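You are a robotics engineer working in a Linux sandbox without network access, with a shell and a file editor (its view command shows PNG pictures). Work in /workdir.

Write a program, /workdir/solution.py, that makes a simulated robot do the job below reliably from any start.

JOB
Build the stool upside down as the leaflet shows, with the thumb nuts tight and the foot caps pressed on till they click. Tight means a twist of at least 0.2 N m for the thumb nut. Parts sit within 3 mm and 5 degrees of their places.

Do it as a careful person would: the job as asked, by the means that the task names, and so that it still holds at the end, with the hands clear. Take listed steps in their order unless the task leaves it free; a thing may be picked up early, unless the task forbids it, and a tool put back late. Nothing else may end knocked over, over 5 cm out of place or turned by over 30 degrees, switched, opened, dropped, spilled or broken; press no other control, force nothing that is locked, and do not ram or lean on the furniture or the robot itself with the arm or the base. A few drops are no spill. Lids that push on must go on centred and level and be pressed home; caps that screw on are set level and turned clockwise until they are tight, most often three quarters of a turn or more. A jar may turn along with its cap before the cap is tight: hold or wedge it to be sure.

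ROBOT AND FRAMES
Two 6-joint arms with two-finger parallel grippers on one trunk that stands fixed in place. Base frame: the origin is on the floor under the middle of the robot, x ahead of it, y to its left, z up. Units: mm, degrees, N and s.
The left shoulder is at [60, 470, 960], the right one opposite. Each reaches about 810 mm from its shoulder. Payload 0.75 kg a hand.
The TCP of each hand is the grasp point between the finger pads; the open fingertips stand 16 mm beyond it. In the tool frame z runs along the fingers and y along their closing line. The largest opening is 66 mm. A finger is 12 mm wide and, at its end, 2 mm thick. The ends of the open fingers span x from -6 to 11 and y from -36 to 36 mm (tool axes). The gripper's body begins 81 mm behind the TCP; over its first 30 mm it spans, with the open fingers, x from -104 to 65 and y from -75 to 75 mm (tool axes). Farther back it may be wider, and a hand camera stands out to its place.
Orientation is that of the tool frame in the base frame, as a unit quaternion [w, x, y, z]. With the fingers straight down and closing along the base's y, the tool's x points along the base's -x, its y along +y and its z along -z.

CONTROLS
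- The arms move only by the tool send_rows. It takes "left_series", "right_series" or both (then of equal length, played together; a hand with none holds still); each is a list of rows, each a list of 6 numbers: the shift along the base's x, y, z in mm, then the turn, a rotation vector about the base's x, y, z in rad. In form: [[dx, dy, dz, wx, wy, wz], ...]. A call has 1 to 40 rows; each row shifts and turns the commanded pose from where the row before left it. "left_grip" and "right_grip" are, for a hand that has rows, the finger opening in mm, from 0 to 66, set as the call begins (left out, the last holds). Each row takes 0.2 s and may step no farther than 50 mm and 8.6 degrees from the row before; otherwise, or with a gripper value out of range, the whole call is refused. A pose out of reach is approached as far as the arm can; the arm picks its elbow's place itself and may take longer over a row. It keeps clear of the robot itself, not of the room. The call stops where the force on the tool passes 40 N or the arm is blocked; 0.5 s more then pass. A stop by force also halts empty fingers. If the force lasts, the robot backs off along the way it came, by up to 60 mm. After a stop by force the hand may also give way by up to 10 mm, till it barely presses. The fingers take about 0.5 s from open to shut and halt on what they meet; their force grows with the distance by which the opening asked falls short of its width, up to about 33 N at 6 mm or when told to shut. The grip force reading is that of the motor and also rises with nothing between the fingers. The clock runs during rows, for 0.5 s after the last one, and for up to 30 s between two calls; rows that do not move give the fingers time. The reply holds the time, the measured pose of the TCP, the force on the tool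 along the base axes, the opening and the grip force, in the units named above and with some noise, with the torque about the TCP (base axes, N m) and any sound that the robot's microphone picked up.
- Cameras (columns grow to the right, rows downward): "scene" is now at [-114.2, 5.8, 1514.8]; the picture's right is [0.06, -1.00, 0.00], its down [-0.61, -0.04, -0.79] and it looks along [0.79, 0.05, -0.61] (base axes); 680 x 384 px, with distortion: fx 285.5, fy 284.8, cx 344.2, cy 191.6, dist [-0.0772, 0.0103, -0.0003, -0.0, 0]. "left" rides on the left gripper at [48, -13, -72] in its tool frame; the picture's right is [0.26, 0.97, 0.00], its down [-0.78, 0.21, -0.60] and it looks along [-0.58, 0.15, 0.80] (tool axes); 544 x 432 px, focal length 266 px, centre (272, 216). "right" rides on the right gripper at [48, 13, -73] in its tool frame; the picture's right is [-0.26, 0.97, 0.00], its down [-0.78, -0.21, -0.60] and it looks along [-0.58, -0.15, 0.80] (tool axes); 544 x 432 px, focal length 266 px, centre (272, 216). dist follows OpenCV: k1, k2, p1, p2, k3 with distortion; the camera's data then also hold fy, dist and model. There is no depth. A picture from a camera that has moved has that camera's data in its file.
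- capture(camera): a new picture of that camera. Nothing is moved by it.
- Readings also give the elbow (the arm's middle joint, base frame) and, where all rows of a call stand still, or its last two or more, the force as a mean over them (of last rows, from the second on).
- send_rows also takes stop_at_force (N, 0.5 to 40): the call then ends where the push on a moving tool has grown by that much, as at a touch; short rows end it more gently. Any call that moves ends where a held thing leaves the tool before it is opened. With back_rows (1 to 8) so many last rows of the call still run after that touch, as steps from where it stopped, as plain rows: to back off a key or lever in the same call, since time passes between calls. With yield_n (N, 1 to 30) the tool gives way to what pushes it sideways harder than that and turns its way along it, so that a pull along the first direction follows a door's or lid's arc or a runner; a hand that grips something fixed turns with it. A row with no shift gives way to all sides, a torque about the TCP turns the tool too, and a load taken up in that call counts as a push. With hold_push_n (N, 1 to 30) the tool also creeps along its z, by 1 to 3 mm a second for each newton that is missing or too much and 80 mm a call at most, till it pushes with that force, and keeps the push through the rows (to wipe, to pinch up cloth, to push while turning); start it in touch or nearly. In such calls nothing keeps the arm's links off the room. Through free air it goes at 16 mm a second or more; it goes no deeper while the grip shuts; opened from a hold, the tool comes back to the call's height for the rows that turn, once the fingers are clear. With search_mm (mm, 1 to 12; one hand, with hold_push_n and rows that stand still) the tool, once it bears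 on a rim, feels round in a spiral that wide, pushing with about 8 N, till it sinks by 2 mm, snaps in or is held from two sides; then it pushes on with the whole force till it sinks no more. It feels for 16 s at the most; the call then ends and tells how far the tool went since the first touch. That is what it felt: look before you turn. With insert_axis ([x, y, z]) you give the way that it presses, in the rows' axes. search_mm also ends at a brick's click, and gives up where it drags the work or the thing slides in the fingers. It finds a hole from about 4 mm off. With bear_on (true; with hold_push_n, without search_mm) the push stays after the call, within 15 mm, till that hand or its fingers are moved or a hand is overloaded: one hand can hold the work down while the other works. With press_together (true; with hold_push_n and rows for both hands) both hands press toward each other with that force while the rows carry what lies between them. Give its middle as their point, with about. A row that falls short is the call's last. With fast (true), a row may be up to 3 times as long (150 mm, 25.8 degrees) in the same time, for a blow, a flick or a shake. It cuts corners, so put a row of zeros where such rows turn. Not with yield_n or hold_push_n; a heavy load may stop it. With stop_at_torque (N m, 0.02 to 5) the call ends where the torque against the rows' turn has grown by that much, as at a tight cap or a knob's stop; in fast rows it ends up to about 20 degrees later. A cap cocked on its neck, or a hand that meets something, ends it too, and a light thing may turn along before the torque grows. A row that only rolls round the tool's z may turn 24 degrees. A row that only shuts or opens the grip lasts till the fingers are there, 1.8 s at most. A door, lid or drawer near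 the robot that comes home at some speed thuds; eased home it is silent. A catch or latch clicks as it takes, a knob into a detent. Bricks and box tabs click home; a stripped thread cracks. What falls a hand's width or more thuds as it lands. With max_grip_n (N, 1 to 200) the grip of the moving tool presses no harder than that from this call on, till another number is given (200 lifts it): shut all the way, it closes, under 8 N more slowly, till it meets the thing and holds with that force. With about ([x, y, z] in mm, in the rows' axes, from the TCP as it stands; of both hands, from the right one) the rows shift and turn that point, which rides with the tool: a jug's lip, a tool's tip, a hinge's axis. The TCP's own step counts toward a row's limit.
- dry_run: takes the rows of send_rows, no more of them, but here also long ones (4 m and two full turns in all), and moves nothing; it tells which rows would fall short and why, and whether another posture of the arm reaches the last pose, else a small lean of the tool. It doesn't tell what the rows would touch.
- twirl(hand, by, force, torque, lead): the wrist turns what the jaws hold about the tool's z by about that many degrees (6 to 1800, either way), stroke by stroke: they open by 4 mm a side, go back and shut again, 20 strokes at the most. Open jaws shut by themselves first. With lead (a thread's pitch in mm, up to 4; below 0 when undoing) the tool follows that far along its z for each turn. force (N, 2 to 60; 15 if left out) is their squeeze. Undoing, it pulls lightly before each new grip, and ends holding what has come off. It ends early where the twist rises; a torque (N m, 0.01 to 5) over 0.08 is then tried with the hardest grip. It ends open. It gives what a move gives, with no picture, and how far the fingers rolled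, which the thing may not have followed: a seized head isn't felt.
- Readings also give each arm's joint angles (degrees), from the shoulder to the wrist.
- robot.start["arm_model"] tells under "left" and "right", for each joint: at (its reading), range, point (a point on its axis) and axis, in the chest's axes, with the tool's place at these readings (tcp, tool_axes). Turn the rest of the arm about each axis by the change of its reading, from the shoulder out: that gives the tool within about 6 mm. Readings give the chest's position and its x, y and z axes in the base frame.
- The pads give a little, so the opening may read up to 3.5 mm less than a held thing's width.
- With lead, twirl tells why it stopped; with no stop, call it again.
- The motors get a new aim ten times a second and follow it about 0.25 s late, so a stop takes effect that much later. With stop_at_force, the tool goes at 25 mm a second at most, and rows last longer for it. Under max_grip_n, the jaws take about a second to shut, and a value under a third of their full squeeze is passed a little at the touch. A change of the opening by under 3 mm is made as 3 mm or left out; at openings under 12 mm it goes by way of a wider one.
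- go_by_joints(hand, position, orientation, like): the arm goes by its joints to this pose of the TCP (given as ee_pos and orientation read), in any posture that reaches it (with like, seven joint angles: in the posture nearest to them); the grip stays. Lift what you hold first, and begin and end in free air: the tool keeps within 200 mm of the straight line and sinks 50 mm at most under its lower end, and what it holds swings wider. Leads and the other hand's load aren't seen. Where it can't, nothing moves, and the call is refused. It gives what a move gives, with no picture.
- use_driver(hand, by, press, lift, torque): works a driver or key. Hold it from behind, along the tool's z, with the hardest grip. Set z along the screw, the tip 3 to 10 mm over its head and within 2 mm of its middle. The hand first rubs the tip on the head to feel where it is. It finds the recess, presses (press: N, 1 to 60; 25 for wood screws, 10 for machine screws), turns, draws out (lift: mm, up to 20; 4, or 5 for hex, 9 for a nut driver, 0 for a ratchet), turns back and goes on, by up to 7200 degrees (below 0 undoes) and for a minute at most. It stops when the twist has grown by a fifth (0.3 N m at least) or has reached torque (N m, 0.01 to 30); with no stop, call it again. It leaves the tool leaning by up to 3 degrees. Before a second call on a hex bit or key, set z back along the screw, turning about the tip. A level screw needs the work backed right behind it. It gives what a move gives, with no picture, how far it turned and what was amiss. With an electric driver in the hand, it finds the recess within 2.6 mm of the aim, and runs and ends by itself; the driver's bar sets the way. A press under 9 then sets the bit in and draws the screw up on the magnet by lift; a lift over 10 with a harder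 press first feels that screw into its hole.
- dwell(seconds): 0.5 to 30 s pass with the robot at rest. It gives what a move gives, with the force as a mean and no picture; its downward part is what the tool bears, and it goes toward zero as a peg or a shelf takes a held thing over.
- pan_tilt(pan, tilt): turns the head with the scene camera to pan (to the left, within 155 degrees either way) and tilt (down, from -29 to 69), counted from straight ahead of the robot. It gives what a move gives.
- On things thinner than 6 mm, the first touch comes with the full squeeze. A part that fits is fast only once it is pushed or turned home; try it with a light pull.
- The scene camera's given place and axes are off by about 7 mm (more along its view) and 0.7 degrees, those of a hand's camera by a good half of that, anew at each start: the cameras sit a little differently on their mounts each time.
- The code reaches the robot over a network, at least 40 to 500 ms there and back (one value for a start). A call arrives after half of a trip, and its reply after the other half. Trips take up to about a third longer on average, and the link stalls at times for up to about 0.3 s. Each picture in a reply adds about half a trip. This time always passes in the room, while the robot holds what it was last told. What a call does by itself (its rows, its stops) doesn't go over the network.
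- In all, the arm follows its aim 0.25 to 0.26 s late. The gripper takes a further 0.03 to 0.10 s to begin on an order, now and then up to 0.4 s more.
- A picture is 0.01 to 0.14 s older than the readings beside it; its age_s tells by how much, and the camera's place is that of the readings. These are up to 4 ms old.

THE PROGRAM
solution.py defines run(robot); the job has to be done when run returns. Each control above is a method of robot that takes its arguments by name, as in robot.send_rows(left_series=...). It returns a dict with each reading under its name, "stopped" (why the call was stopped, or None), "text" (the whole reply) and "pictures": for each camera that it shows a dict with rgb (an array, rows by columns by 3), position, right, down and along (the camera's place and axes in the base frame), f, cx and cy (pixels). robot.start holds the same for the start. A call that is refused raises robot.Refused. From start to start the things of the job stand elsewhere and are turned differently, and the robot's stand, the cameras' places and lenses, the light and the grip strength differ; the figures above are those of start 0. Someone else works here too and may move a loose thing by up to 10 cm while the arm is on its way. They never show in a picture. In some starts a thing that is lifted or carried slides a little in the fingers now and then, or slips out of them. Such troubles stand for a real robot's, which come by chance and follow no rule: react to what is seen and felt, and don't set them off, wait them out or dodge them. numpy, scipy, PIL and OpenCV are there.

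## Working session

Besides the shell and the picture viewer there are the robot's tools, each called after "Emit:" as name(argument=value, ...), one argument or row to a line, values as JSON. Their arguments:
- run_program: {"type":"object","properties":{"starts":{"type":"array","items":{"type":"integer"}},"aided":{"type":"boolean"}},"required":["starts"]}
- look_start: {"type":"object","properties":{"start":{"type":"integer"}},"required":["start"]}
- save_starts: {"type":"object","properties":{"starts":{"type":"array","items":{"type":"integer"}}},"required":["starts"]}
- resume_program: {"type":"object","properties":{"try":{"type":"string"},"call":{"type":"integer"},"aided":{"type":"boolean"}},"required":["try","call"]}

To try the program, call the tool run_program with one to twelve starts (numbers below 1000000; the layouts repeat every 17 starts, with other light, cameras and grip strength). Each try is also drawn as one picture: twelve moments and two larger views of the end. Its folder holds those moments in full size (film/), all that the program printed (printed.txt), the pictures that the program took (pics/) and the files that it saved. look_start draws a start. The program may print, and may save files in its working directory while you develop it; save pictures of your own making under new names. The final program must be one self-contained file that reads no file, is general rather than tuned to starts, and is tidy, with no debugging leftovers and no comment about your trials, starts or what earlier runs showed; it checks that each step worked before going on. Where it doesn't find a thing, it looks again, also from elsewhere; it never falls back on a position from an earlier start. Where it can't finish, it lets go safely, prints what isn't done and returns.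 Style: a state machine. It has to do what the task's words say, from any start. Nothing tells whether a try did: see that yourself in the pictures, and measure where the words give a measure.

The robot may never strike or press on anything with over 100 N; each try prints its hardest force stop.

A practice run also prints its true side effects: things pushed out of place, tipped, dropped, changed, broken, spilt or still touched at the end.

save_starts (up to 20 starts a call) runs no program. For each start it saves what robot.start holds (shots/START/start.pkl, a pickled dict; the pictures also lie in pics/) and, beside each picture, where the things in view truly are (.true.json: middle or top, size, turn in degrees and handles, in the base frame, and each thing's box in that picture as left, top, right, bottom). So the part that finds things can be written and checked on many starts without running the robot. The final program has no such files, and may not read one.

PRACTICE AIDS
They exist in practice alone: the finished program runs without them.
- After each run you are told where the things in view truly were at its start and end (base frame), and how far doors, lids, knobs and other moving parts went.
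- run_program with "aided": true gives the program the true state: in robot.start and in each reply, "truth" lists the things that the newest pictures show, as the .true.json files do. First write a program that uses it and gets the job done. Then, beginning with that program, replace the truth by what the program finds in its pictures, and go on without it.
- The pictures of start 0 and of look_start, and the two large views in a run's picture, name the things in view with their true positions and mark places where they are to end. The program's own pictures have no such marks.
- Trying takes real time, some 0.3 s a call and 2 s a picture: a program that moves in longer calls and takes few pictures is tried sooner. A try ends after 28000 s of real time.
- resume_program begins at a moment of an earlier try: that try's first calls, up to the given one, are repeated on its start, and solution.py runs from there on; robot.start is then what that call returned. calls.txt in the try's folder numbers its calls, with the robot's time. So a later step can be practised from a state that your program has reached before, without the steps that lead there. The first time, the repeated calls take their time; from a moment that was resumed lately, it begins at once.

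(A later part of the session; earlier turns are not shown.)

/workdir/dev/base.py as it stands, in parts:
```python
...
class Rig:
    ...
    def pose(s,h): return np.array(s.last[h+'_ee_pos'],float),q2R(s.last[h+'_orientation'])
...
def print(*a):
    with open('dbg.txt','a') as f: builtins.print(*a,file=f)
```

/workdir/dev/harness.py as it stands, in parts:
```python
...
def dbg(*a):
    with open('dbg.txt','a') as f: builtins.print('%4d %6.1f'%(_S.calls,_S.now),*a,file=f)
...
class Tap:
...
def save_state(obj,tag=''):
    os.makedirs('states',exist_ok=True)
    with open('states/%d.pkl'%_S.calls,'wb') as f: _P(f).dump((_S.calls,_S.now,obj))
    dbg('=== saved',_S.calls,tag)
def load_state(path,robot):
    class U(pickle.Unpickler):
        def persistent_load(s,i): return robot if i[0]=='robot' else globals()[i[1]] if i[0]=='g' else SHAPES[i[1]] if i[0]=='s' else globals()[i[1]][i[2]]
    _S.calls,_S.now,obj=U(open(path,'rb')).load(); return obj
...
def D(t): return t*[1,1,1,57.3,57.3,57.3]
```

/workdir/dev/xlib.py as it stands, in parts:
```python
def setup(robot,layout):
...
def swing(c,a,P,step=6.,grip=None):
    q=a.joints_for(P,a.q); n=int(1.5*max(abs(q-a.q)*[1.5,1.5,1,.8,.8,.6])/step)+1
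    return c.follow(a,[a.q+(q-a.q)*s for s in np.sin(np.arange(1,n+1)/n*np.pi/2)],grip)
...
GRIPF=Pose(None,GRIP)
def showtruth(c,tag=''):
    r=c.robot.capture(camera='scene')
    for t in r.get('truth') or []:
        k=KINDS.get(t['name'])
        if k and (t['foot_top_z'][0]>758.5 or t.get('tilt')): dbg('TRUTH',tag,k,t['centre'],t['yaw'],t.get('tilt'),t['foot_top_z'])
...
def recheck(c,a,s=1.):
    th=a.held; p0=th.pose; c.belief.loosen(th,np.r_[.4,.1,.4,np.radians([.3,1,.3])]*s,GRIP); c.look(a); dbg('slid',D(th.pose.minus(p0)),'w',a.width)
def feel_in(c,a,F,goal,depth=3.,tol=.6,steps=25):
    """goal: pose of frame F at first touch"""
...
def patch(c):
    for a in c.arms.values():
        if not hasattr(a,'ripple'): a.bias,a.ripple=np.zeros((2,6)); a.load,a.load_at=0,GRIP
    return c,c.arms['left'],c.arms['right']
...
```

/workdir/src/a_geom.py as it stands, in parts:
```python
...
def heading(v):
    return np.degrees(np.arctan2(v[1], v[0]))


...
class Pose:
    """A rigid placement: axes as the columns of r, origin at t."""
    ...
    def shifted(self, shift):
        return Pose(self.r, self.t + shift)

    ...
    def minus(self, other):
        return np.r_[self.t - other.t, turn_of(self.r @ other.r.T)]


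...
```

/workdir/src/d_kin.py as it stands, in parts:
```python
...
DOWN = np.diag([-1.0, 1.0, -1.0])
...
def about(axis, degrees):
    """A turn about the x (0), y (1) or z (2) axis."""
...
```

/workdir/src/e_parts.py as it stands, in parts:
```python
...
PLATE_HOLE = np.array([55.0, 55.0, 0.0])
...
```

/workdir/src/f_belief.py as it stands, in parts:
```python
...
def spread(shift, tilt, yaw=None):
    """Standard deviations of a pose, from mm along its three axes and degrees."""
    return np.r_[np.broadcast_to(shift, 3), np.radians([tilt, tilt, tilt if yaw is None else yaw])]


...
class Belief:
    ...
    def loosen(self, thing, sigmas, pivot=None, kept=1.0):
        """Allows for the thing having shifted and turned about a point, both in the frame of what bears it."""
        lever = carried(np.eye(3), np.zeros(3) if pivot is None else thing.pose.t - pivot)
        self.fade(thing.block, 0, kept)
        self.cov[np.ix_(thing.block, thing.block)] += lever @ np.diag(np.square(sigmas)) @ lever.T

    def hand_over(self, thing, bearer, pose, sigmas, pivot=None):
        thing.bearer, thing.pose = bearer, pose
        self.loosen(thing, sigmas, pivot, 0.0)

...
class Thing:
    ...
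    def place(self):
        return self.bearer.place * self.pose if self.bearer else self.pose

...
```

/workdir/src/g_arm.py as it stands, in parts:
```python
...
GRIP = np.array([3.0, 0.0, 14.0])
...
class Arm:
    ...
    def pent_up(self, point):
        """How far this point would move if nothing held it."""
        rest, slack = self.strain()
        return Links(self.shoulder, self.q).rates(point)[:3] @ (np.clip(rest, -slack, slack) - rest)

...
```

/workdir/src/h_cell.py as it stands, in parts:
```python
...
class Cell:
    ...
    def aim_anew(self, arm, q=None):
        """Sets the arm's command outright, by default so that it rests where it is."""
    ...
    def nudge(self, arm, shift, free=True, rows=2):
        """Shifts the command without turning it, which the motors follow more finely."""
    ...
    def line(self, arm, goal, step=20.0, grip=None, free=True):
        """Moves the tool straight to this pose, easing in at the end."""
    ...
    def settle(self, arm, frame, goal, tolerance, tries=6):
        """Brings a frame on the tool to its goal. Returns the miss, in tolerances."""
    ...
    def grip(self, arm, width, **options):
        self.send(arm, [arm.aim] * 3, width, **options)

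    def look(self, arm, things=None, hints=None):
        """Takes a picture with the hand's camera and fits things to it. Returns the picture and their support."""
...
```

```bash
cd /workdir && cat dev/harness.py dev/xlib.py dev/x1.py dev/x2.py dev/lib.py dev/build.py dev/mont.py dev/mktruth.py; cat shots/3/pics/*scene*.true.json | head -c 5000
```

```text
# ---- development harness (not part of the final program)
import pickle, builtins, time, sys, types, os
np.set_printoptions(precision=2,suppress=True,linewidth=220)
class _S: calls=0; pics=0; now=0.; truth=[]; looks=0
def dbg(*a):
    with open('dbg.txt','a') as f: builtins.print('%4d %6.1f'%(_S.calls,_S.now),*a,file=f)
def extra(r): return [l for l in r['text'].split('\n') if l and not l.startswith(('left_','right_','time','chest','head')) and 'joints allow a turn' not in l]
def dbg_look(cell,p,near,support):
    os.makedirs('looks',exist_ok=True)
    k=2; im=cv2.resize(np.clip(255*(p.rgb/255)**.75,0,255).astype('uint8'),None,fx=k,fy=k,interpolation=cv2.INTER_CUBIC)
    for t in near:
        e=Edges(p,t.shape,t.place,2,[(s.shape,s.place) for s in near if s is not t],step=5.0)
        if not len(e.points): continue
        for u,m in zip(p.project(t.place(e.points)),e.misfit(p,t.place)):
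            x,y=((u+.5)*k).astype(int); im[max(y,0):y+1,max(x,0):x+1]=(0,255,255) if abs(m)<.8 else (255,0,255)
    cv2.putText(im,str(_S.calls),(5,25),0,.8,(255,255,0),2)
    cv2.imwrite('looks/%04d.jpg'%_S.calls,im[...,::-1],[cv2.IMWRITE_JPEG_QUALITY,93])
class Tap:
    def __init__(s,robot): s._r=robot; s.start=robot.start; s.Refused=robot.Refused
    def __getattr__(s,name):
        if name.startswith('_'): raise AttributeError(name)
        f=getattr(s._r,name)
        def call(**kw):
            r=f(**kw); _S.calls+=1; _S.now=r.get('time',_S.now)
            if r.get('truth'): _S.truth=r['truth']
            with open('calls.pkl','ab') as fh: pickle.dump((_S.calls,name,kw,{k:v for k,v in r.items() if k!='pictures'}),fh)
            if name not in('capture','dry_run') and extra(r): dbg('    >>',name,extra(r))
            return r
        return call
class _P(pickle.Pickler):
    def persistent_id(s,o):
        if isinstance(o,Tap): return ('robot',)
        if isinstance(o,type) and globals().get(o.__name__) is o and not o.__module__.startswith(('scipy','numpy')): return ('g',o.__name__)
        if isinstance(o,enum.Enum): return ('e',type(o).__name__,o.name)
        if isinstance(o,list):
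            for k,v in SHAPES.items():
                if o is v: return ('s',k)
def save_state(obj,tag=''):
    os.makedirs('states',exist_ok=True)
    with open('states/%d.pkl'%_S.calls,'wb') as f: _P(f).dump((_S.calls,_S.now,obj))
    dbg('=== saved',_S.calls,tag)
def load_state(path,robot):
    class U(pickle.Unpickler):
        def persistent_load(s,i): return robot if i[0]=='robot' else globals()[i[1]] if i[0]=='g' else SHAPES[i[1]] if i[0]=='s' else globals()[i[1]][i[2]]
    _S.calls,_S.now,obj=U(open(path,'rb')).load(); return obj
KINDS={'stool seat':'seat','gold stool leg':'leg','tie strap':'strap','foot cap':'cap','thumb nut':'nut','washer':'washer'}
def truth_pose(t):
    P=Pose.flat(t['centre'][0],t['centre'][1],t['foot_top_z'][0],t['yaw'])
    return P*Pose(None,(-40,-40,0)) if KINDS.get(t['name'])=='leg' else P
def D(t): return t*[1,1,1,57.3,57.3,57.3]
def setup(robot,layout):
    c=Cell(robot)
    for a in c.arms.values(): dbg('mount',a.find_mount(Picture(robot.start['pictures'][a.name])),a.camera.pose.minus(a.given_mount))
    for t in pickle.load(open('/workdir/dev/truth.pkl','rb'))[layout]:
        k=KINDS[t['name']]; P=truth_pose(t)
        if k=='seat': P=Pose.flat(*P.t,wrap(P.yaw,90))
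        th=Thing(k,c.table.place.inv*P,c.table); c.belief.add(th,spread((3,3,.2),.1,2)); c.things.append(th)
        if k=='nut': th.least_support=.15
        if k=='seat': c.seat=th
    for a in c.arms.values(): c.aim_anew(a,a.q+[0,-2,0,0,2,0])
    return c
def swing(c,a,P,step=6.,grip=None):
    q=a.joints_for(P,a.q); n=int(1.5*max(abs(q-a.q)*[1.5,1.5,1,.8,.8,.6])/step)+1
    return c.follow(a,[a.q+(q-a.q)*s for s in np.sin(np.arange(1,n+1)/n*np.pi/2)],grip)
def nearest(c,kind,xy): return min((t for t in c.things if t.kind==kind),key=lambda t:np.linalg.norm(t.place.t[:2]-xy))
GRIPF=Pose(None,GRIP)
def showtruth(c,tag=''):
    r=c.robot.capture(camera='scene')
    for t in r.get('truth') or []:
        k=KINDS.get(t['name'])
        if k and (t['foot_top_z'][0]>758.5 or t.get('tilt')): dbg('TRUTH',tag,k,t['centre'],t['yaw'],t.get('tilt'),t['foot_top_z'])
def pick(c,a,th,grasp,width,standoff=50):
    """grasp: pose of the grip frame in the thing's frame"""
    tool=lambda up=0:(th.place*grasp*GRIPF.inv).shifted(Z*up)
    swing(c,a,tool(standoff+60),grip=width); c.look(a)
    c.line(a,tool(standoff)); c.look(a)
    c.settle(a,GRIPF,tool(standoff)*GRIPF,spread((1,1,3),1))
    c.line(a,tool(),10); c.look(a)
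    c.settle(a,GRIPF,tool()*GRIPF,spread((.6,.6,.6),.6))
    c.look(a); before=a.place
    c.grip(a,0); dbg('gripped',a.width,a.squeeze,D(a.place.minus(before)))
    c.belief.hand_over(th,a,a.place.inv*th.place,spread((1,1,1),1),GRIP); a.held=th
    if th.kind=='leg': a.load,a.load_at=6.5,th.pose((22,22,30))
    c.look(a); dbg('in hand',D(th.pose.minus(GRIPF*grasp.inv)))
def recheck(c,a,s=1.):
    th=a.held; p0=th.pose; c.belief.loosen(th,np.r_[.4,.1,.4,np.radians([.3,1,.3])]*s,GRIP); c.look(a); dbg('slid',D(th.pose.minus(p0)),'w',a.width)
def feel_in(c,a,F,goal,depth=3.,tol=.6,steps=25):
    """goal: pose of frame F at first touch"""
    T=spread((.4,.4,1.5),.8); touches=0
    for k in range(steps):
        now=a.place*F; miss=goal.minus(now); h=-miss[2]; pent=a.pent_up(now.t)
        dbg('feel',k,D(-miss),'pent',pent)
        if h<-depth: return True
        lateral=np.linalg.norm(miss[:2]); miss[3:]=0
        if pent[2]<-1.5 and h<1.2:
            touches+=1; miss[2]=min(-3-pent[2],0)
            if touches>3: miss[:2]+=.35*np.sqrt(touches-3)*np.array([np.cos(2.4*touches),np.sin(2.4*touches)])
        elif lateral>tol and h>0: miss[2]=-max(.4*(h-1),.3)
        else: miss[2]=-h-depth-1
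        c.steer(a,F,miss,T,free=False)
    return False
def patch(c):
    for a in c.arms.values():
        if not hasattr(a,'ripple'): a.bias,a.ripple=np.zeros((2,6)); a.load,a.load_at=0,GRIP
    return c,c.arms['left'],c.arms['right']
def yawed(th,a,yaw,t,tilt=0):
    """grasp in the thing's frame whose tool has this world yaw from DOWN"""
    return Pose(th.place.r.T@about(2,yaw)@about(1,-tilt)@DOWN,t)
def let_go(c,a,bearer,pose,width,up=40):
    th=a.held; c.grip(a,width); a.load=0; a.held=None; c.belief.hand_over(th,bearer,pose,spread((1,1,1),1,3))
    c.line(a,a.place.shifted(Z*up),10); c.look(a); dbg('left at',D(th.pose.minus(pose)))
def roll(c,a,deg,grip,wait=3,step=22.,**kw):
    n=int(abs(deg)/step)+1; ax=Links(a.shoulder,a.aim).tool.r[:,2]
    rows=[[0.]*6]*wait+[[0.,0.,0.,*(ax*np.radians(deg/n)).tolist()]]*n
    q6=a.q[5]; r=c.take_in(c.robot.send_rows(**{a.name+'_series':rows,a.name+'_grip':grip},**kw)); a.aim=a.aim+[0,0,0,0,0,deg]
    dbg('roll',deg,'got %.1f'%(a.q[5]-q6),'e6 %.2f'%(a.q[5]-a.aim[5]),'w',a.width,a.squeeze,'Tz %.2f'%(np.array(r[a.name+'_wrist_torque'])@ax),'F',a.force,'at',a.place((0,0,14)),r['stopped'] or '')
    return r
def nut_truth(c):
    r=c.robot.capture(camera='scene'); s=[t for t in r['truth'] if t['name']=='stool seat'][0]
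    for t in r['truth']:
        if t['name']=='thumb nut' and t['foot_top_z'][0]>750: dbg('TRUTH nut',t['centre'],t['yaw'],t['tilt'],t['foot_top_z'],'seat',s['centre'],s['yaw']); return t
def run(robot):
    robot=Tap(robot); c=setup(robot,3); L,R=c.arms['left'],c.arms['right']
    swing(c,L,Pose(DOWN,[300,500,1060]))
    for P in (Pose(DOWN,[330,-60,1000]),Pose(about(2,-30)@DOWN,[330,-250,1020])):
        swing(c,R,P); c.look(R)
    leg=nearest(c,'leg',(481,-367)); grasp=Pose(DOWN,(0,0,130))
    pick(c,R,leg,grasp,45,60)
    c.line(R,R.place.shifted(Z*70),12); recheck(c,R)
    hole=Pose(None,PLATE_HOLE); goal=lambda up:c.seat.place*Pose(None,(-70,-70,42+up))
    F=lambda:leg.pose*hole
    c.line(R,goal(25)*F().inv,15); recheck(c,R)
    save_state(c)
    for rep in range(4):
        c.line(R,goal(5)*F().inv,8); recheck(c,R,.5)
        dbg('RESULT',feel_in(c,R,F(),goal(-.5)))
        if rep<3: c.line(R,goal(25)*F().inv,8)
    save_state(c); showtruth(c)
    for d in (6,6,6,6):
        c.nudge(R,-d*Z,False,3); dbg('at',D((R.place*F()).minus(goal(-20))),R.pent_up(R.place.t))
    save_state(c); showtruth(c)
    c.grip(R,40); showtruth(c); R.load=0
    c.line(R,R.place.shifted(Z*80),10); showtruth(c)
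    c.belief.hand_over(leg,c.seat,Pose(None,(-125,-125,22)),spread((2,2,2),1)); R.held=None; c.look(R); dbg(D(leg.pose.minus(Pose(None,(-125,-125,22)))))
    save_state(c)
def run(robot):
    robot=Tap(robot); c,L,R=patch(load_state('/workdir/runs/015_start3/states/60.pkl',robot))
    n=R.held; R.held=None; A=Pose(None,(0,0,14))
    # cap on a leg that stands on the table
    leg=nearest(c,'leg',(565,345)); cap=nearest(c,'cap',(349,544))
    swing(c,L,Pose(DOWN,[330,420,1000])); c.look(L)
    yaw=wrap(cap.place.yaw,90)
    pick(c,L,cap,yawed(cap,L,yaw,(0,0,14)),36,30)
    c.line(L,L.place.shifted(Z*40),10); recheck(c,L,2); c.line(L,L.place.shifted(Z*190),20)
    F=lambda:cap.pose; y0=cap.place.yaw
    goal=lambda up:Pose(about(2,y0+wrap(leg.place.yaw-y0,90)),leg.place((0,0,178+up)))
    c.line(L,goal(30)*F().inv,15); recheck(c,L,2)
    c.line(L,goal(6)*F().inv,8); recheck(c,L); save_state(c)
    dbg('RESULT',feel_in(c,L,F(),goal(0),steps=7)); recheck(c,L,2); showtruth(c); save_state(c)
    for k in range(12):
        c.nudge(L,-6*Z,False,3); dbg('at',D((L.place*F()).minus(goal(0))),L.pent_up(L.place.t),L.force,L.width)
        if k%3==2: recheck(c,L,4); showtruth(c)
    c.aim_anew(L); c.grip(L,40); c.line(L,L.place.shifted(Z*50)); showtruth(c); save_state(c)
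import glob,pickle,json,os,sys
for _f in sorted(glob.glob('/workdir/src/[a-x]_*.py')): exec(compile(open(_f).read(),_f,'exec'))
exec(open("/workdir/dev/models.py").read())
np.set_printoptions(precision=2,suppress=True,linewidth=200)
def q2R(q): return Rotation.from_quat([q[1],q[2],q[3],q[0]]).as_matrix()
def crude_block(p):
    m=(p.paint['finger']>0.5).astype('uint8'); m=cv2.morphologyEx(m,cv2.MORPH_OPEN,np.ones((5,5)))
    n,l,st,_=cv2.connectedComponentsWithStats(m)
    p.blocked=cv2.dilate(np.isin(l,[i for i in range(1,n) if st[i,4]>9000]).astype('uint8'),np.ones((9,9)))
def draw(p,items,k=2,cam=None):
    im=cv2.resize(p.rgb.astype('uint8'),None,fx=k,fy=k,interpolation=cv2.INTER_CUBIC)
    for e,pose in items:
        uv=p.project(pose(e.points),cam); r=e.misfit(p,pose,cam)
        for u,rr in zip(uv,r):
            x,y=((u+.5)*k).astype(int)
            if 0<=x<im.shape[1] and 0<=y<im.shape[0]: im[y,x]=(0,255,255) if abs(rr)<.7 else (255,0,255)
    return im
def tile(ims,out,cols=2,rot=True):
    ims=[i[::-1,::-1] if rot else i for i in ims]
    h=max(i.shape[0] for i in ims);w=max(i.shape[1] for i in ims);rows=(len(ims)+cols-1)//cols
    W=np.zeros((h*rows,w*cols,3),'uint8')
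    for j,i in enumerate(ims): W[j//cols*h:j//cols*h+i.shape[0],j%cols*w:j%cols*w+i.shape[1]]=i
    cv2.imwrite(out,W[...,::-1])
def load_views(run):
    L=pickle.load(open(run+'/log.pkl','rb')); V=[]; last=L[0][1]
    for tag,r in L:
        if 'left_ee_pos' in r: last=r; ltag=tag
        if tag=='cap':
            for c,d in r['pictures'].items():
                if c!='scene': V.append((c,d,last,ltag))
    return L,V
def cam_fit(p,bodies,scheds=((30,12),(20,6),(10,3),(5,1.5),(3,.7),(3,.5)),sig=np.r_[15,15,15,.08,.08,.08]):
    P0=p.pose
    for reach,sc in scheds:
        E=[(Edges(p,[q for q in m if reach<12 or q.paint!='steel'],ps,reach,[b for b in bodies if b[0] is not m or b[1] is not ps]),ps) for m,ps in bodies]
        base=p.pose; w=np.concatenate([e.weight for e,_ in E])**.5
        def res(x):
            c=base.nudged(x); r=np.concatenate([e.misfit(p,ps,c) for e,ps in E])/sc
            return np.r_[w*np.sign(r)*np.sqrt(np.log1p(r*r)),c.minus(P0)/sig]
        p.pose=base.nudged(optimize.least_squares(res,np.zeros(6),x_scale=[1,1,1,.005,.005,.005],max_nfev=12).x)
    return E
def zoom(p,items,centre,half=(45,35),k=8,found=True):
    x0,y0=(np.array(centre)-half).astype(int); w,h=2*half[0],2*half[1]
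    A=np.array([[1/k,0,x0+.5/k-.5],[0,1/k,y0+.5/k-.5]])
    im=cv2.warpAffine(p.rgb,A,(w*k,h*k),flags=cv2.INTER_CUBIC|cv2.WARP_INVERSE_MAP); im=np.clip(255*(np.clip(im,0,255)/255)**.8,0,255).astype('uint8')
    T=lambda u:tuple(int(round(a)) for a in (u-(x0,y0)+.5)*k-.5)
    for e,pose in items:
        for u,m in zip(p.project(pose(e.points)),e.pixels):
            if abs(u-centre).max()<400:
                if found: cv2.circle(im,T(m),1,(255,0,255),-1)
                cv2.circle(im,T(u),1,(0,255,255),-1)
    return im
def calls(run):
    out=[]; f=open(f'/workdir/runs/{run}/calls.pkl','rb')
    while True:
        try: out.append(pickle.load(f))
        except EOFError: return out
"""python3 dev/build.py final | dev [script.py] : writes solution.py"""
import sys,glob,re
src=''.join(open(f).read() for f in sorted(glob.glob('/workdir/src/[a-z]_*.py')))
if sys.argv[1]=='final':
    src=''.join(l for l in src.splitlines(True) if not l.rstrip().endswith('#DBG'))
else:
    src+=open('/workdir/dev/harness.py').read()
    for f in sys.argv[2:]: src+='\n'+(open(f).read() if f.endswith('.py') else f)
open('/workdir/solution.py','w').write(src); compile(src,'solution.py','exec'); print(len(src.splitlines()),'lines')
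import sys
from PIL import Image, ImageDraw
def mont(files,out,cols=3,scale=1,rot=True,crop=None,labels=None):
    ims=[]
    for i,f in enumerate(files):
        im=Image.open(f).convert('RGB') if isinstance(f,str) else Image.fromarray(f)
        if crop: im=im.crop(crop)
        if rot and (not isinstance(f,str) or 'scene' not in f): im=im.rotate(180)
        if scale!=1: im=im.resize((int(im.width*scale),int(im.height*scale)),Image.LANCZOS)
        lab=labels[i] if labels else (f.split('/')[-1] if isinstance(f,str) else str(i))
        ImageDraw.Draw(im).text((3,3),lab,fill=(255,255,0))
        ims.append(im)
    w=max(i.width for i in ims);h=max(i.height for i in ims)
    rows=(len(ims)+cols-1)//cols
    W=Image.new('RGB',(w*cols,h*rows))
    for j,im in enumerate(ims): W.paste(im,((j%cols)*w,(j//cols)*h))
    W.save(out)
if __name__=='__main__':
    mont(sys.argv[4:],sys.argv[1],int(sys.argv[2]),float(sys.argv[3]))
exec(open('/workdir/dev/lib.py').read())
T={}
for s in range(17):
    th={}
    def add(t):
        key=(t['name'],round(t['centre'][0]/1),round(t['centre'][1]/1))
        if not any(k[0]==key[0] and abs(k[1]-key[1])<4 and abs(k[2]-key[2])<4 for k in th): th[key]=t
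    for f in glob.glob(f'shots/{s}/pics/*.true.json')+glob.glob(f'runs/00[3-7]_start{s}/pics/*.true.json'):
        for t in json.load(open(f))['things']: add(t)
    for f in glob.glob(f'runs/00[3-7]_start{s}/log.pkl'):
        for _,r in pickle.load(open(f,'rb')):
            for t in r.get('truth') or []: add(t)
    T[s]=list(th.values())
    from collections import Counter
    print(s,dict(Counter(t['name'][-6:] for t in T[s])))
pickle.dump(T,open('dev/truth.pkl','wb'))
{"time_s": 0.0, "things": [{"name": "stool seat", "centre": [430.0, 37.0, 761.0], "size": [300.0, 300.0, 42.0], "yaw": -87.0, "tilt": 0, "foot_top_z": [740.0, 782.0], "box": [322, 200, 433, 297]}, {"name": "tie strap", "centre": [382.0, 334.0, 756.0], "size": [170.0, 24.0, 5.0], "yaw": -89.0, "tilt": 0, "foot_top_z": [754.0, 759.0], "box": [254, 228, 310, 245]}, {"name": "tie strap", "centre": [436.0, 335.0, 756.0], "size": [170.0, 24.0, 5.0], "yaw": -89.0, "tilt": 0, "foot_top_z": [754.0, 759.0], "box": [262, 216, 314, 231]}, {"name": "gold stool leg", "centre": [522.0, 309.0, 829.0], "size": [96.0, 96.0, 178.0], "yaw": 175.0, "tilt": 0, "foot_top_z": [740.0, 918.0], "box": [286, 157, 323, 219]}, {"name": "washer", "centre": [390.0, -175.0, 759.0], "size": [20.0, 20.0, 2.0], "yaw": -90.0, "tilt": 0, "foot_top_z": [758.0, 760.0], "box": [449, 261, 456, 268]}, {"name": "gold stool leg", "centre": [681.0, 507.0, 829.0], "size": [96.0, 96.0, 178.0], "yaw": -47.0, "tilt": 0, "foot_top_z": [740.0, 918.0], "box": [251, 143, 285, 182]}, {"name": "washer", "centre": [390.0, -225.0, 759.0], "size": [20.0, 20.0, 2.0], "yaw": -90.0, "tilt": 0, "foot_top_z": [758.0, 760.0], "box": [467, 265, 475, 271]}, {"name": "gold stool leg", "centre": [641.0, -288.0, 829.0], "size": [96.0, 96.0, 178.0], "yaw": -15.0, "tilt":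 0, "foot_top_z": [740.0, 918.0], "box": [467, 181, 517, 226]}, {"name": "washer", "centre": [390.0, -275.0, 759.0], "size": [20.0, 20.0, 2.0], "yaw": -90.0, "tilt": 0, "foot_top_z": [758.0, 760.0], "box": [485, 268, 493, 274]}, {"name": "gold stool leg", "centre": [490.0, -311.0, 829.0], "size": [96.0, 96.0, 178.0], "yaw": 36.0, "tilt": 0, "foot_top_z": [740.0, 918.0], "box": [479, 227, 534, 266]}, {"name": "washer", "centre": [390.0, -325.0, 759.0], "size": [20.0, 20.0, 2.0], "yaw": -90.0, "tilt": 0, "foot_top_z": [758.0, 760.0], "box": [504, 270, 511, 277]}, {"name": "thumb nut", "centre": [440.0, -426.0, 748.0], "size": [26.0, 26.0, 17.0], "yaw": 72.0, "tilt": 0, "foot_top_z": [740.0, 757.0], "box": [534, 261, 545, 271]}, {"name": "foot cap", "centre": [349.0, 544.0, 752.0], "size": [22.0, 22.0, 24.0], "yaw": -31.0, "tilt": 0, "foot_top_z": [740.0, 764.0], "box": [211, 228, 222, 240]}, {"name": "thumb nut", "centre": [451.0, -176.0, 748.0], "size": [26.0, 26.0, 17.0], "yaw": -174.0, "tilt": 0, "foot_top_z": [740.0, 757.0], "box": [447, 244, 457, 253]}, {"name": "foot cap", "centre": [460.0, 475.0, 752.0], "size": [22.0, 22.0, 24.0], "yaw": 128.0, "tilt": 0, "foot_top_z": [740.0, 764.0], "box": [247, 206, 256, 217]}, {"name": "thumb nut", "centre": [354.0, -388.0, 748.0], "size": [26.0, 26.0, 17.0], "yaw": 109.0, "tilt": 0, "foot_top_z": [740.0, 757.0], "box": [525, 285, 538, 296]}]}
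```

View /workdir/v/top0.png

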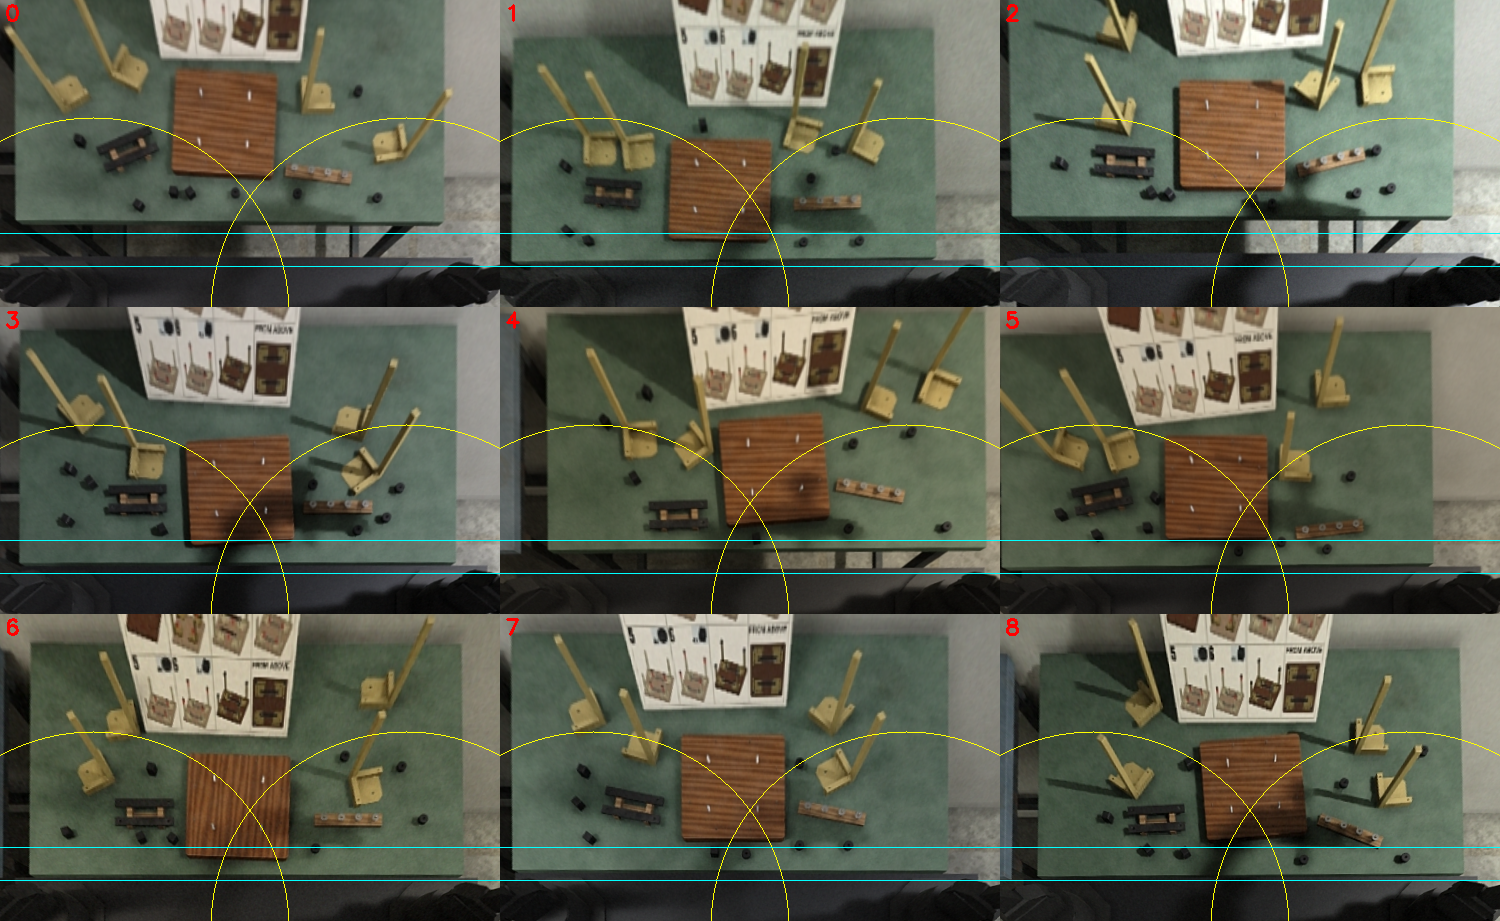

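View /workdir/v/top1.png

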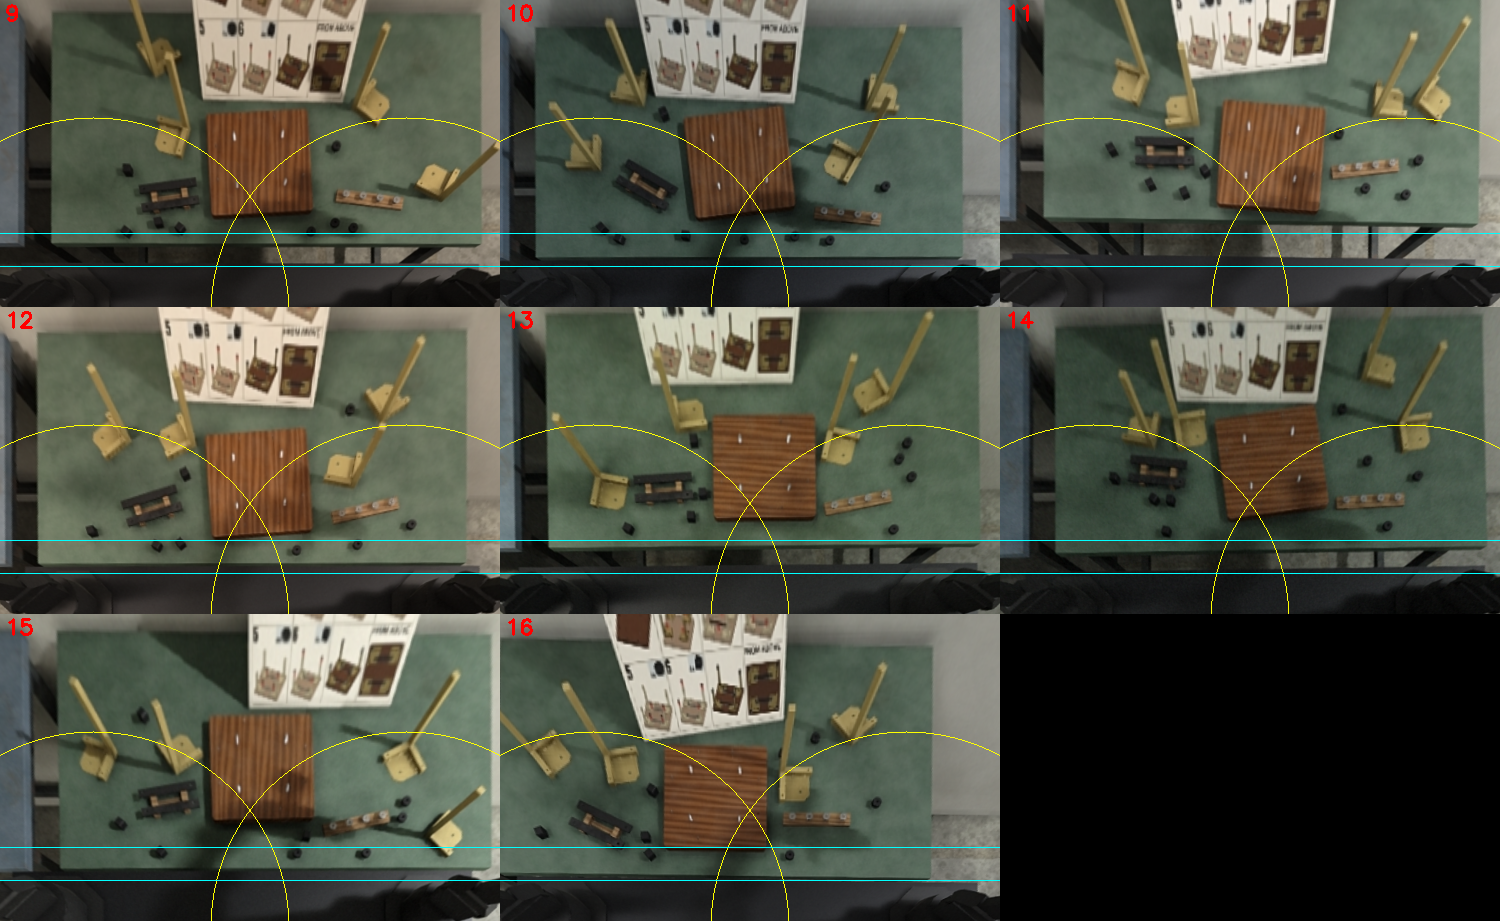

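```bash
cd /workdir && ls runs runs/008_start3/states && cat > dev/x3.py <<'EOF'
def run(robot):
    robot=Tap(robot); c,L,R=patch(load_state('/workdir/runs/008_start3/states/44.pkl',robot))
    leg=R.held; R.load,R.load_at=6.5,leg.pose((22,22,30))
    hole=Pose(None,PLATE_HOLE); goal=lambda up:c.seat.place*Pose(None,(-70,-70,42+up))
    F=lambda:leg.pose*hole
    c.line(R,goal(20)*F().inv,8); recheck(c,R,.5)
    c.line(R,goal(5)*F().inv,8); recheck(c,R,.5)
    dbg('RESULT',feel_in(c,R,F(),goal(-.5)))
    save_state(c); showtruth(c)
    for d in (5,5,5,5,5,5,5):
        c.nudge(R,-d*Z,False,3); dbg('at',D((R.place*F()).minus(goal(-20))),R.pent_up(R.place.t),R.force); recheck(c,R,1); dbg('   now',D((R.place*F()).minus(goal(-20))))
    save_state(c); showtruth(c)
    R.load=0; c.aim_anew(R); dbg('relaxed',D((R.place*F()).minus(goal(-20))))
    c.grip(R,40); showtruth(c)
    c.line(R,R.place.shifted(Z*80),10); showtruth(c)
    c.belief.hand_over(leg,c.seat,Pose(None,(-125,-125,22)),spread((2,2,2),1)); R.held=None; c.look(R); dbg(D(leg.pose.minus(Pose(None,(-125,-125,22)))))
    save_state(c)
EOF
python3 dev/build.py dev dev/xlib.py dev/x3.py
```

```text
runs:
002_start1
003_start1
004_start0
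004_start1
004_start2
004_start3
004_start4
004_start5
004_start6
004_start7
004_start8
005_start10
005_start11
005_start12
005_start13
005_start14
005_start15
005_start16
005_start9
006_start1
007_start3
007_start5
007_start6
007_start9
008_start3
009_start3
010_start3
011_start3
012_start3
013_start3
014_start3
015_start3
016_start3
017_start3

runs/008_start3/states:
44.pkl
57.pkl
63.pkl
9.pkl
1056 lines
```

Emit:
resume_program(
  try="008_start3",
  call=44,
  aided=true,
)

```text
start 3: the program ran to its end; ended at 87 s after 33 calls; force stops 0; side effects: none; picture: runs/018_start3/film.png
truly, at the start (base frame, mm): stool seat middle [430.0, 37.0, 761.0], turned -87.0 degrees; tie strap middle [382.0, 334.0, 756.0], turned -89.0 degrees; tie strap middle [436.0, 335.0, 756.0], turned -89.0 degrees; gold stool leg middle [522.0, 309.0, 829.0], turned 175.0 degrees; washer middle [390.0, -175.0, 759.0], turned -90.0 degrees; gold stool leg middle [681.0, 507.0, 829.0], turned -47.0 degrees; washer middle [390.0, -225.0, 759.0], turned -90.0 degrees; gold stool leg middle [641.0, -288.0, 829.0], turned -15.0 degrees; washer middle [390.0, -275.0, 759.0], turned -90.0 degrees; gold stool leg middle [490.0, -311.0, 829.0], turned 36.0 degrees; washer middle [390.0, -325.0, 759.0], turned -90.0 degrees; thumb nut middle [440.0, -426.0, 748.0], turned 72.0 degrees; foot cap middle [349.0, 544.0, 752.0], turned -31.0 degrees; thumb nut middle [451.0, -176.0, 748.0], turned -174.0 degrees; foot cap middle [460.0, 475.0, 752.0], turned 128.0 degrees; thumb nut middle [354.0, -388.0, 748.0], turned 109.0 degrees
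truly, at the end (base frame, mm): stool seat middle [430.0, 37.0, 761.0], turned -87.0 degrees; tie strap middle [382.0, 334.0, 756.0], turned -89.0 degrees; tie strap middle [436.0, 335.0, 756.0], turned -89.0 degrees; gold stool leg middle [522.0, 309.0, 829.0], turned 175.0 degrees; washer middle [390.0, -175.0, 759.0], turned -90.0 degrees; gold stool leg middle [681.0, 507.0, 829.0], turned -47.0 degrees; washer middle [390.0, -225.0, 759.0], turned -90.0 degrees; gold stool leg middle [641.0, -288.0, 829.0], turned -15.0 degrees; washer middle [390.0, -275.0, 759.0], turned -90.0 degrees; gold stool leg middle [350.0, -52.0, 851.0], turned 3.0 degrees; washer middle [390.0, -325.0, 759.0], turned -90.0 degrees; thumb nut middle [440.0, -426.0, 748.0], turned 72.0 degrees; foot cap middle [349.0, 544.0, 752.0], turned -31.0 degrees; thumb nut middle [451.0, -176.0, 748.0], turned -174.0 degrees; foot cap middle [460.0, 475.0, 752.0], turned 128.0 degrees; thumb nut middle [354.0, -388.0, 748.0], turned 109.0 degrees
```

```bash
cd /workdir && cut -c1-200 runs/018_start3/dbg.txt
```

```text
  45   59.1   follow r 4 miss [-0.02 -0.26 -0.02 -0.18  0.05  0.38] F [ -0.5   0.5 -10.8] 
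  46   59.1   look r [-0.03  0.03 -0.15 -0.01 -0.   -0.01] seat 0.69 washer 1.00 washer 1.00 washer 0.97 leg 0.67 washer 0.84 nut 0.26
  46   59.1 slid [ 0.05 -0.    0.02 -0.    0.02 -0.01] w 16.0
  47   61.1   follow r 4 miss [-0.03 -0.12  0.21 -0.03 -0.36  0.25] F [ 0.5  0.7 -5.6] 
  48   61.1   look r [-0.   -0.03  0.   -0.02 -0.01 -0.  ] seat 0.79 washer 1.00 washer 0.97 leg 0.66 washer 0.68 nut 0.39
  48   61.1 slid [ 0.01 -0.03  0.02  0.01  0.01  0.01] w 16.0
  48   61.1 feel 0 [ 1.26 -0.24  5.49  0.12 -0.29 -0.24] pent [-0.56  0.21 -0.45]
  49   62.5   nudge [-1.26  0.24 -1.8   0.    0.    0.  ] by [-2.71  2.79 -0.25] exp [-1.25  0.2  -1.55 -0.13  0.1  -0.05] got [-2.47  1.09 -2.65 -0.2   0.18  0.11]
  49   62.5 feel 1 [-1.22  0.85  2.84 -0.08 -0.11 -0.14] pent [-0.2   0.13 -0.01]
  50   63.5   nudge [ 1.22 -0.85 -0.74  0.    0.    0.  ] by [ 1.82 -2.35 -1.24] exp [ 1.18 -0.84 -0.63  0.03 -0.   -0.09] got [-0.35  0.   -0.36 -0.07  0.    0.33]
  50   63.5 feel 2 [-1.57  0.85  2.48 -0.14 -0.1   0.2 ] pent [ 0.97 -0.62 -0.64]
  51   64.6   nudge [ 1.57 -0.85 -0.59  0.    0.    0.  ] by [ 1.27 -0.8  -1.04] exp [ 1.54 -0.8  -0.43  0.06 -0.03 -0.2 ] got [ 2.27 -1.5  -0.61  0.    0.01 -0.02]
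  51   64.6 feel 3 [ 0.7  -0.65  1.87 -0.14 -0.1   0.17] pent [-0.16  0.24 -0.84]
  52   65.6   nudge [-0.7   0.65 -0.35  0.    0.    0.  ] by [-3.25  2.25 -0.75] exp [-0.7   0.67 -0.22  0.06 -0.01 -0.35] got [-1.49  2.22 -0.79  0.1  -0.04 -0.01]
  52   65.6 feel 4 [-0.78  1.57  1.09 -0.04 -0.13  0.17] pent [-0.59 -0.98 -1.48]
  53   66.7   nudge [ 0.78 -1.57 -0.3   0.    0.    0.  ] by [ 3.33 -0.17  2.55] exp [ 0.8  -1.6  -0.21 -0.11  0.09 -0.12] got [ 0.27 -2.44 -1.05 -0.3   0.13 -0.12]
  53   66.7 feel 5 [-0.51 -0.87  0.04 -0.34 -0.    0.05] pent [-0.24  0.13 -0.04]
  54   67.7   nudge [ 0.51  0.87 -0.3   0.    0.    0.  ] by [-1.29 -0.98 -1.95] exp [ 0.56  0.84 -0.15  0.16 -0.1  -0.  ] got [-0.34  0.14 -0.53  0.08  0.01  0.04]
  54   67.7 feel 6 [-0.85 -0.73 -0.5  -0.26  0.    0.09] pent [-0.16  0.53  0.07]
  55   68.7   nudge [ 0.85  0.73 -3.5   0.    0.    0.  ] by [ 1.55  5.18 -0.65] exp [ 0.78  0.75 -3.39 -0.2   0.14 -0.2 ] got [ 0.27 -0.23 -3.36 -0.27  0.14 -0.05]
  55   68.7 feel 7 [-0.58 -0.95 -3.85 -0.53  0.15  0.05] pent [ 0.33  1.1  -0.1 ]
  55   68.7 RESULT True
  55   68.7 === saved 55 
  56   68.7 TRUTH  leg [349.0, -53.0, 866.0] 3.0 0 [777.0, 956.0]
  57   70.2 at [-0.26 -0.09 11.8  -0.62  0.19  0.07] [-0.07  0.66  0.  ] [-2.1 -2.8 -7.3]
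  58   70.2   look r [ 0.1  -0.05 -0.   -0.02  0.01 -0.01] seat 0.77 washer 0.93 washer 0.97 leg 0.65 washer 0.61 nut 0.28
  58   70.2 slid [-0.09  0.03 -0.06 -0.02 -0.05 -0.05] w 16.0
  58   70.2    now [-0.32  0.   11.85 -0.59  0.12  0.12]
  59   71.8 at [ 1.91  2.42 10.1  -0.29 -0.07 -0.  ] [0.2  1.08 0.02] [-0.4 -1.1 -5.5]
  60   71.8   look r [ 0.09  0.11  0.04  0.01 -0.02 -0.01] seat 0.81 washer 1.00 washer 0.85 leg 0.67 washer 0.71 nut 0.07
  60   71.8 slid [ 1.2  -1.11  0.05  0.48  0.54 -0.  ] w 16.0
  60   71.8    now [ 0.2   1.1   9.12 -0.78  0.4   0.03]
  61   73.6 at [ 1.37  1.83  4.56 -0.75  0.4  -0.21] [ 0.11  0.89 -0.44] [ 0.8 -0.6 -5. ]
  62   73.6   look r [-0.06 -0.08 -0.07 -0.    0.01 -0.01] seat 0.79 washer 1.00 washer 0.97 leg 0.68 washer 0.58
  62   73.6 slid [ 0.64 -0.77 -0.03  0.32  0.27 -0.04] w 16.0
  62   73.6    now [ 0.36  0.81  3.9  -1.09  0.59 -0.08]
  63   75.2 at [ 0.37  0.91  0.82 -1.16  0.68 -0.06] [ 0.01  0.92 -1.8 ] [-1.4 -4.6  5.9]
  64   75.2   look r [-0.09  0.04 -0.03 -0.01 -0.   -0.01] seat 0.81 washer 0.97 washer 0.91 leg 0.68 washer 0.74
  64   75.2 slid [-0.05  0.13 -0.02 -0.06 -0.03  0.07] w 16.0
  64   75.2    now [ 0.24  0.71  1.07 -1.08  0.58 -0.08]
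  65   76.9 at [-0.46 -0.11 -0.62 -1.12  0.63 -0.06] [ 0.73  2.12 -4.28] [-5.7 -8.3 13.5]
  66   76.9   look r [-0.2  -0.06 -0.09 -0.01  0.   -0.01] seat 0.81 washer 1.00 washer 0.97 leg 0.65 washer 0.68
  66   76.9 slid [-1.26  1.08 -0.03 -0.46 -0.55  0.02] w 16.0
  66   76.9    now [ 0.44  0.74  0.57 -0.59  0.09 -0.07]
  67   78.5 at [ 0.45  0.71  0.04 -0.46  0.04 -0.16] [ 1.16  2.58 -8.66] [ -5.9 -11.6  17.1]
  68   78.5   look r [-0.01 -0.13 -0.04 -0.02 -0.   -0.  ] seat 0.76 washer 1.00 washer 0.91 leg 0.66 washer 0.71
  68   78.5 slid [-0.17  0.16 -0.06 -0.07 -0.1   0.02] w 16.0
  68   78.5    now [ 0.42  0.96  0.5  -0.36 -0.12 -0.11]
  69   80.2 at [ 1.05  1.52  0.56  0.01 -0.23 -0.17] [  1.46   2.49 -13.39] [ -8.1 -13.9  22.5]
  70   80.2   look r [-0.05  0.01 -0.02 -0.01 -0.01 -0.  ] seat 0.80 washer 1.00 washer 0.88 leg 0.67 washer 0.68
  70   80.2 slid [ 0.52 -0.55 -0.05  0.23  0.21 -0.01] w 16.0
  70   80.2    now [ 0.46  0.81  0.36 -0.25 -0.13 -0.09]
  70   80.2 === saved 70 
  71   80.2 TRUTH  leg [350.0, -52.0, 851.0] 3.0 0 [762.0, 940.0]
  72   81.6 relaxed [ 0.25  0.32  0.41 -0.32 -0.02 -0.15]
  74   83.1 TRUTH  leg [350.0, -52.0, 851.0] 3.0 0 [762.0, 940.0]
  75   86.7   follow r 13 miss [ 0.01 -0.16  0.06 -0.01  0.12  0.03] F [ 0.4 -1.4 -1.8] 
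  76   86.7 TRUTH  leg [350.0, -52.0, 851.0] 3.0 0 [762.0, 940.0]
  77   86.7   look r [-0.1   0.16  0.11 -0.01  0.01  0.01] seat 0.75 washer 0.97 washer 0.97 washer 0.97 leg 0.55 washer 0.90 nut 0.91 nut 0.30
  77   86.7 [ 0.52  1.08  0.23 -0.08  0.11  0.03]
  77   86.7 === saved 77 
```

```bash
cd /workdir && python3 - <<'EOF'
import pickle
T=pickle.load(open('dev/truth.pkl','rb'))
for s in range(17):
    seat=[t for t in T[s] if 'seat' in t['name']][0]
    print(s,seat['centre'][:2],seat['yaw'],'legs',[tuple(map(int,t['centre'][:2])) for t in T[s] if 'leg' in t['name']],'front',[(t['name'][-3:],*map(int,t['centre'][:2])) for t in T[s] if t['centre'][0]<seat['centre'][0]-100 and abs(t['centre'][1]-seat['centre'][1])<200])
EOF
cat > dev/x4.py <<'EOF'
def run(robot):
    robot=Tap(robot); c=setup(robot,0); L,R=c.arms['left'],c.arms['right']
    swing(c,R,Pose(DOWN,[300,-500,1060])); swing(c,L,Pose(DOWN,[330,400,1060])); c.look(L)
    save_state(c)
    seat=c.seat
    for a,side,pull in ((L,1,25),(R,-1,35)):
        st=lambda:seat.place((-70,70*side,33))
        d=st()-a.shoulder; hd=heading(d); tilt=max(0,(np.linalg.norm(d[:2])-575)/3.4)
        r=about(2,hd)@about(1,-tilt)@DOWN
        swing(c,a,Pose(r,st()+Z*150-r[:,2]*60)*GRIPF.inv,grip=24); c.look(a)
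        c.line(a,Pose(r,st()+Z*40)*GRIPF.inv); c.look(a)
        c.line(a,Pose(r,st())*GRIPF.inv,10); c.look(a)
        c.settle(a,GRIPF,Pose(r,st()),spread((1,1,1),2))
        c.grip(a,0); dbg('gripped',a.width,a.squeeze,a.force); p0=a.place(GRIP); s0=seat.place
        for k in range(3):
            c.line(a,Pose(r,p0-X*pull*(k+1)/3)*GRIPF.inv,6,free=False); dbg('moved',a.place(GRIP)-p0,a.pent_up(a.place(GRIP)),a.force)
            r_=robot.capture(camera='scene'); dbg([(t['centre'],t['yaw']) for t in r_['truth'] if 'seat' in t['name']])
        c.aim_anew(a); c.grip(a,24); moved=a.place(GRIP)-p0; moved[2]=0
        c.line(a,a.place.shifted(Z*50-X*10),10)
        seat.pose=seat.pose.shifted(moved); c.belief.loosen(seat,spread((5,5,0),0,4)); c.look(a); dbg('seat',seat.place.t,seat.place.yaw)
        swing(c,a,Pose(DOWN,[300,500*side,1060]))
        save_state(c)
EOF
python3 dev/build.py dev dev/xlib.py dev/x4.py
```

```text
0 [608.0, 68.0] 87.0 legs [(711, 535), (774, 348), (702, -210), (556, -425)] front [('cap', 407, 220)]
1 [430.0, 100.0] -92.0 legs [(566, 465), (553, 346), (597, -149), (570, -346)] front []
2 [550.0, 50.0] -90.0 legs [(616, 389), (858, 381), (699, -192), (697, -372)] front []
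3 [430.0, 37.0] -87.0 legs [(522, 309), (681, 507), (641, -288), (490, -311)] front []
4 [499.0, -70.0] -86.0 legs [(592, 317), (577, 174), (734, -553), (708, -386)] front []
5 [450.0, 100.0] -90.0 legs [(574, 531), (564, 378), (528, -135), (749, -244)] front [('nut', 265, 37)]
6 [422.0, 26.0] -2.0 legs [(682, 374), (529, 456), (485, -358), (778, -385)] front []
7 [461.0, 42.0] -90.0 legs [(595, 309), (686, 480), (692, -245), (514, -251)] front [('cap', 277, 97), ('nut', 271, 4), ('nut', 297, -152)]
8 [485.0, -12.0] -86.0 legs [(530, 357), (755, 331), (645, -370), (482, -434)] front [('nut', 268, -164)]
9 [508.0, -26.0] -177.0 legs [(591, 240), (845, 271), (695, -370), (468, -556)] front [('nut', 309, -180)]
10 [501.0, 29.0] -173.0 legs [(539, 497), (739, 359), (510, -275), (713, -404)] front [('nut', 276, 15)]
11 [504.0, -69.0] 177.0 legs [(717, 350), (647, 196), (689, -558), (684, -422)] front []
12 [457.0, -22.0] -176.0 legs [(605, 429), (603, 229), (508, -273), (714, -404)] front [('nut', 262, -135)]
13 [500.0, -50.0] -90.0 legs [(436, 407), (670, 170), (562, -277), (723, -368)] front []
14 [528.0, -59.0] -83.0 legs [(649, 330), (639, 179), (818, -390), (615, -488)] front []
15 [513.0, -53.0] 1.0 legs [(547, 436), (573, 188), (325, -606), (535, -475)] front [('nut', 268, -156)]
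16 [450.0, 100.0] -90.0 legs [(575, 583), (543, 375), (497, -136), (691, -307)] front []
1061 lines
```

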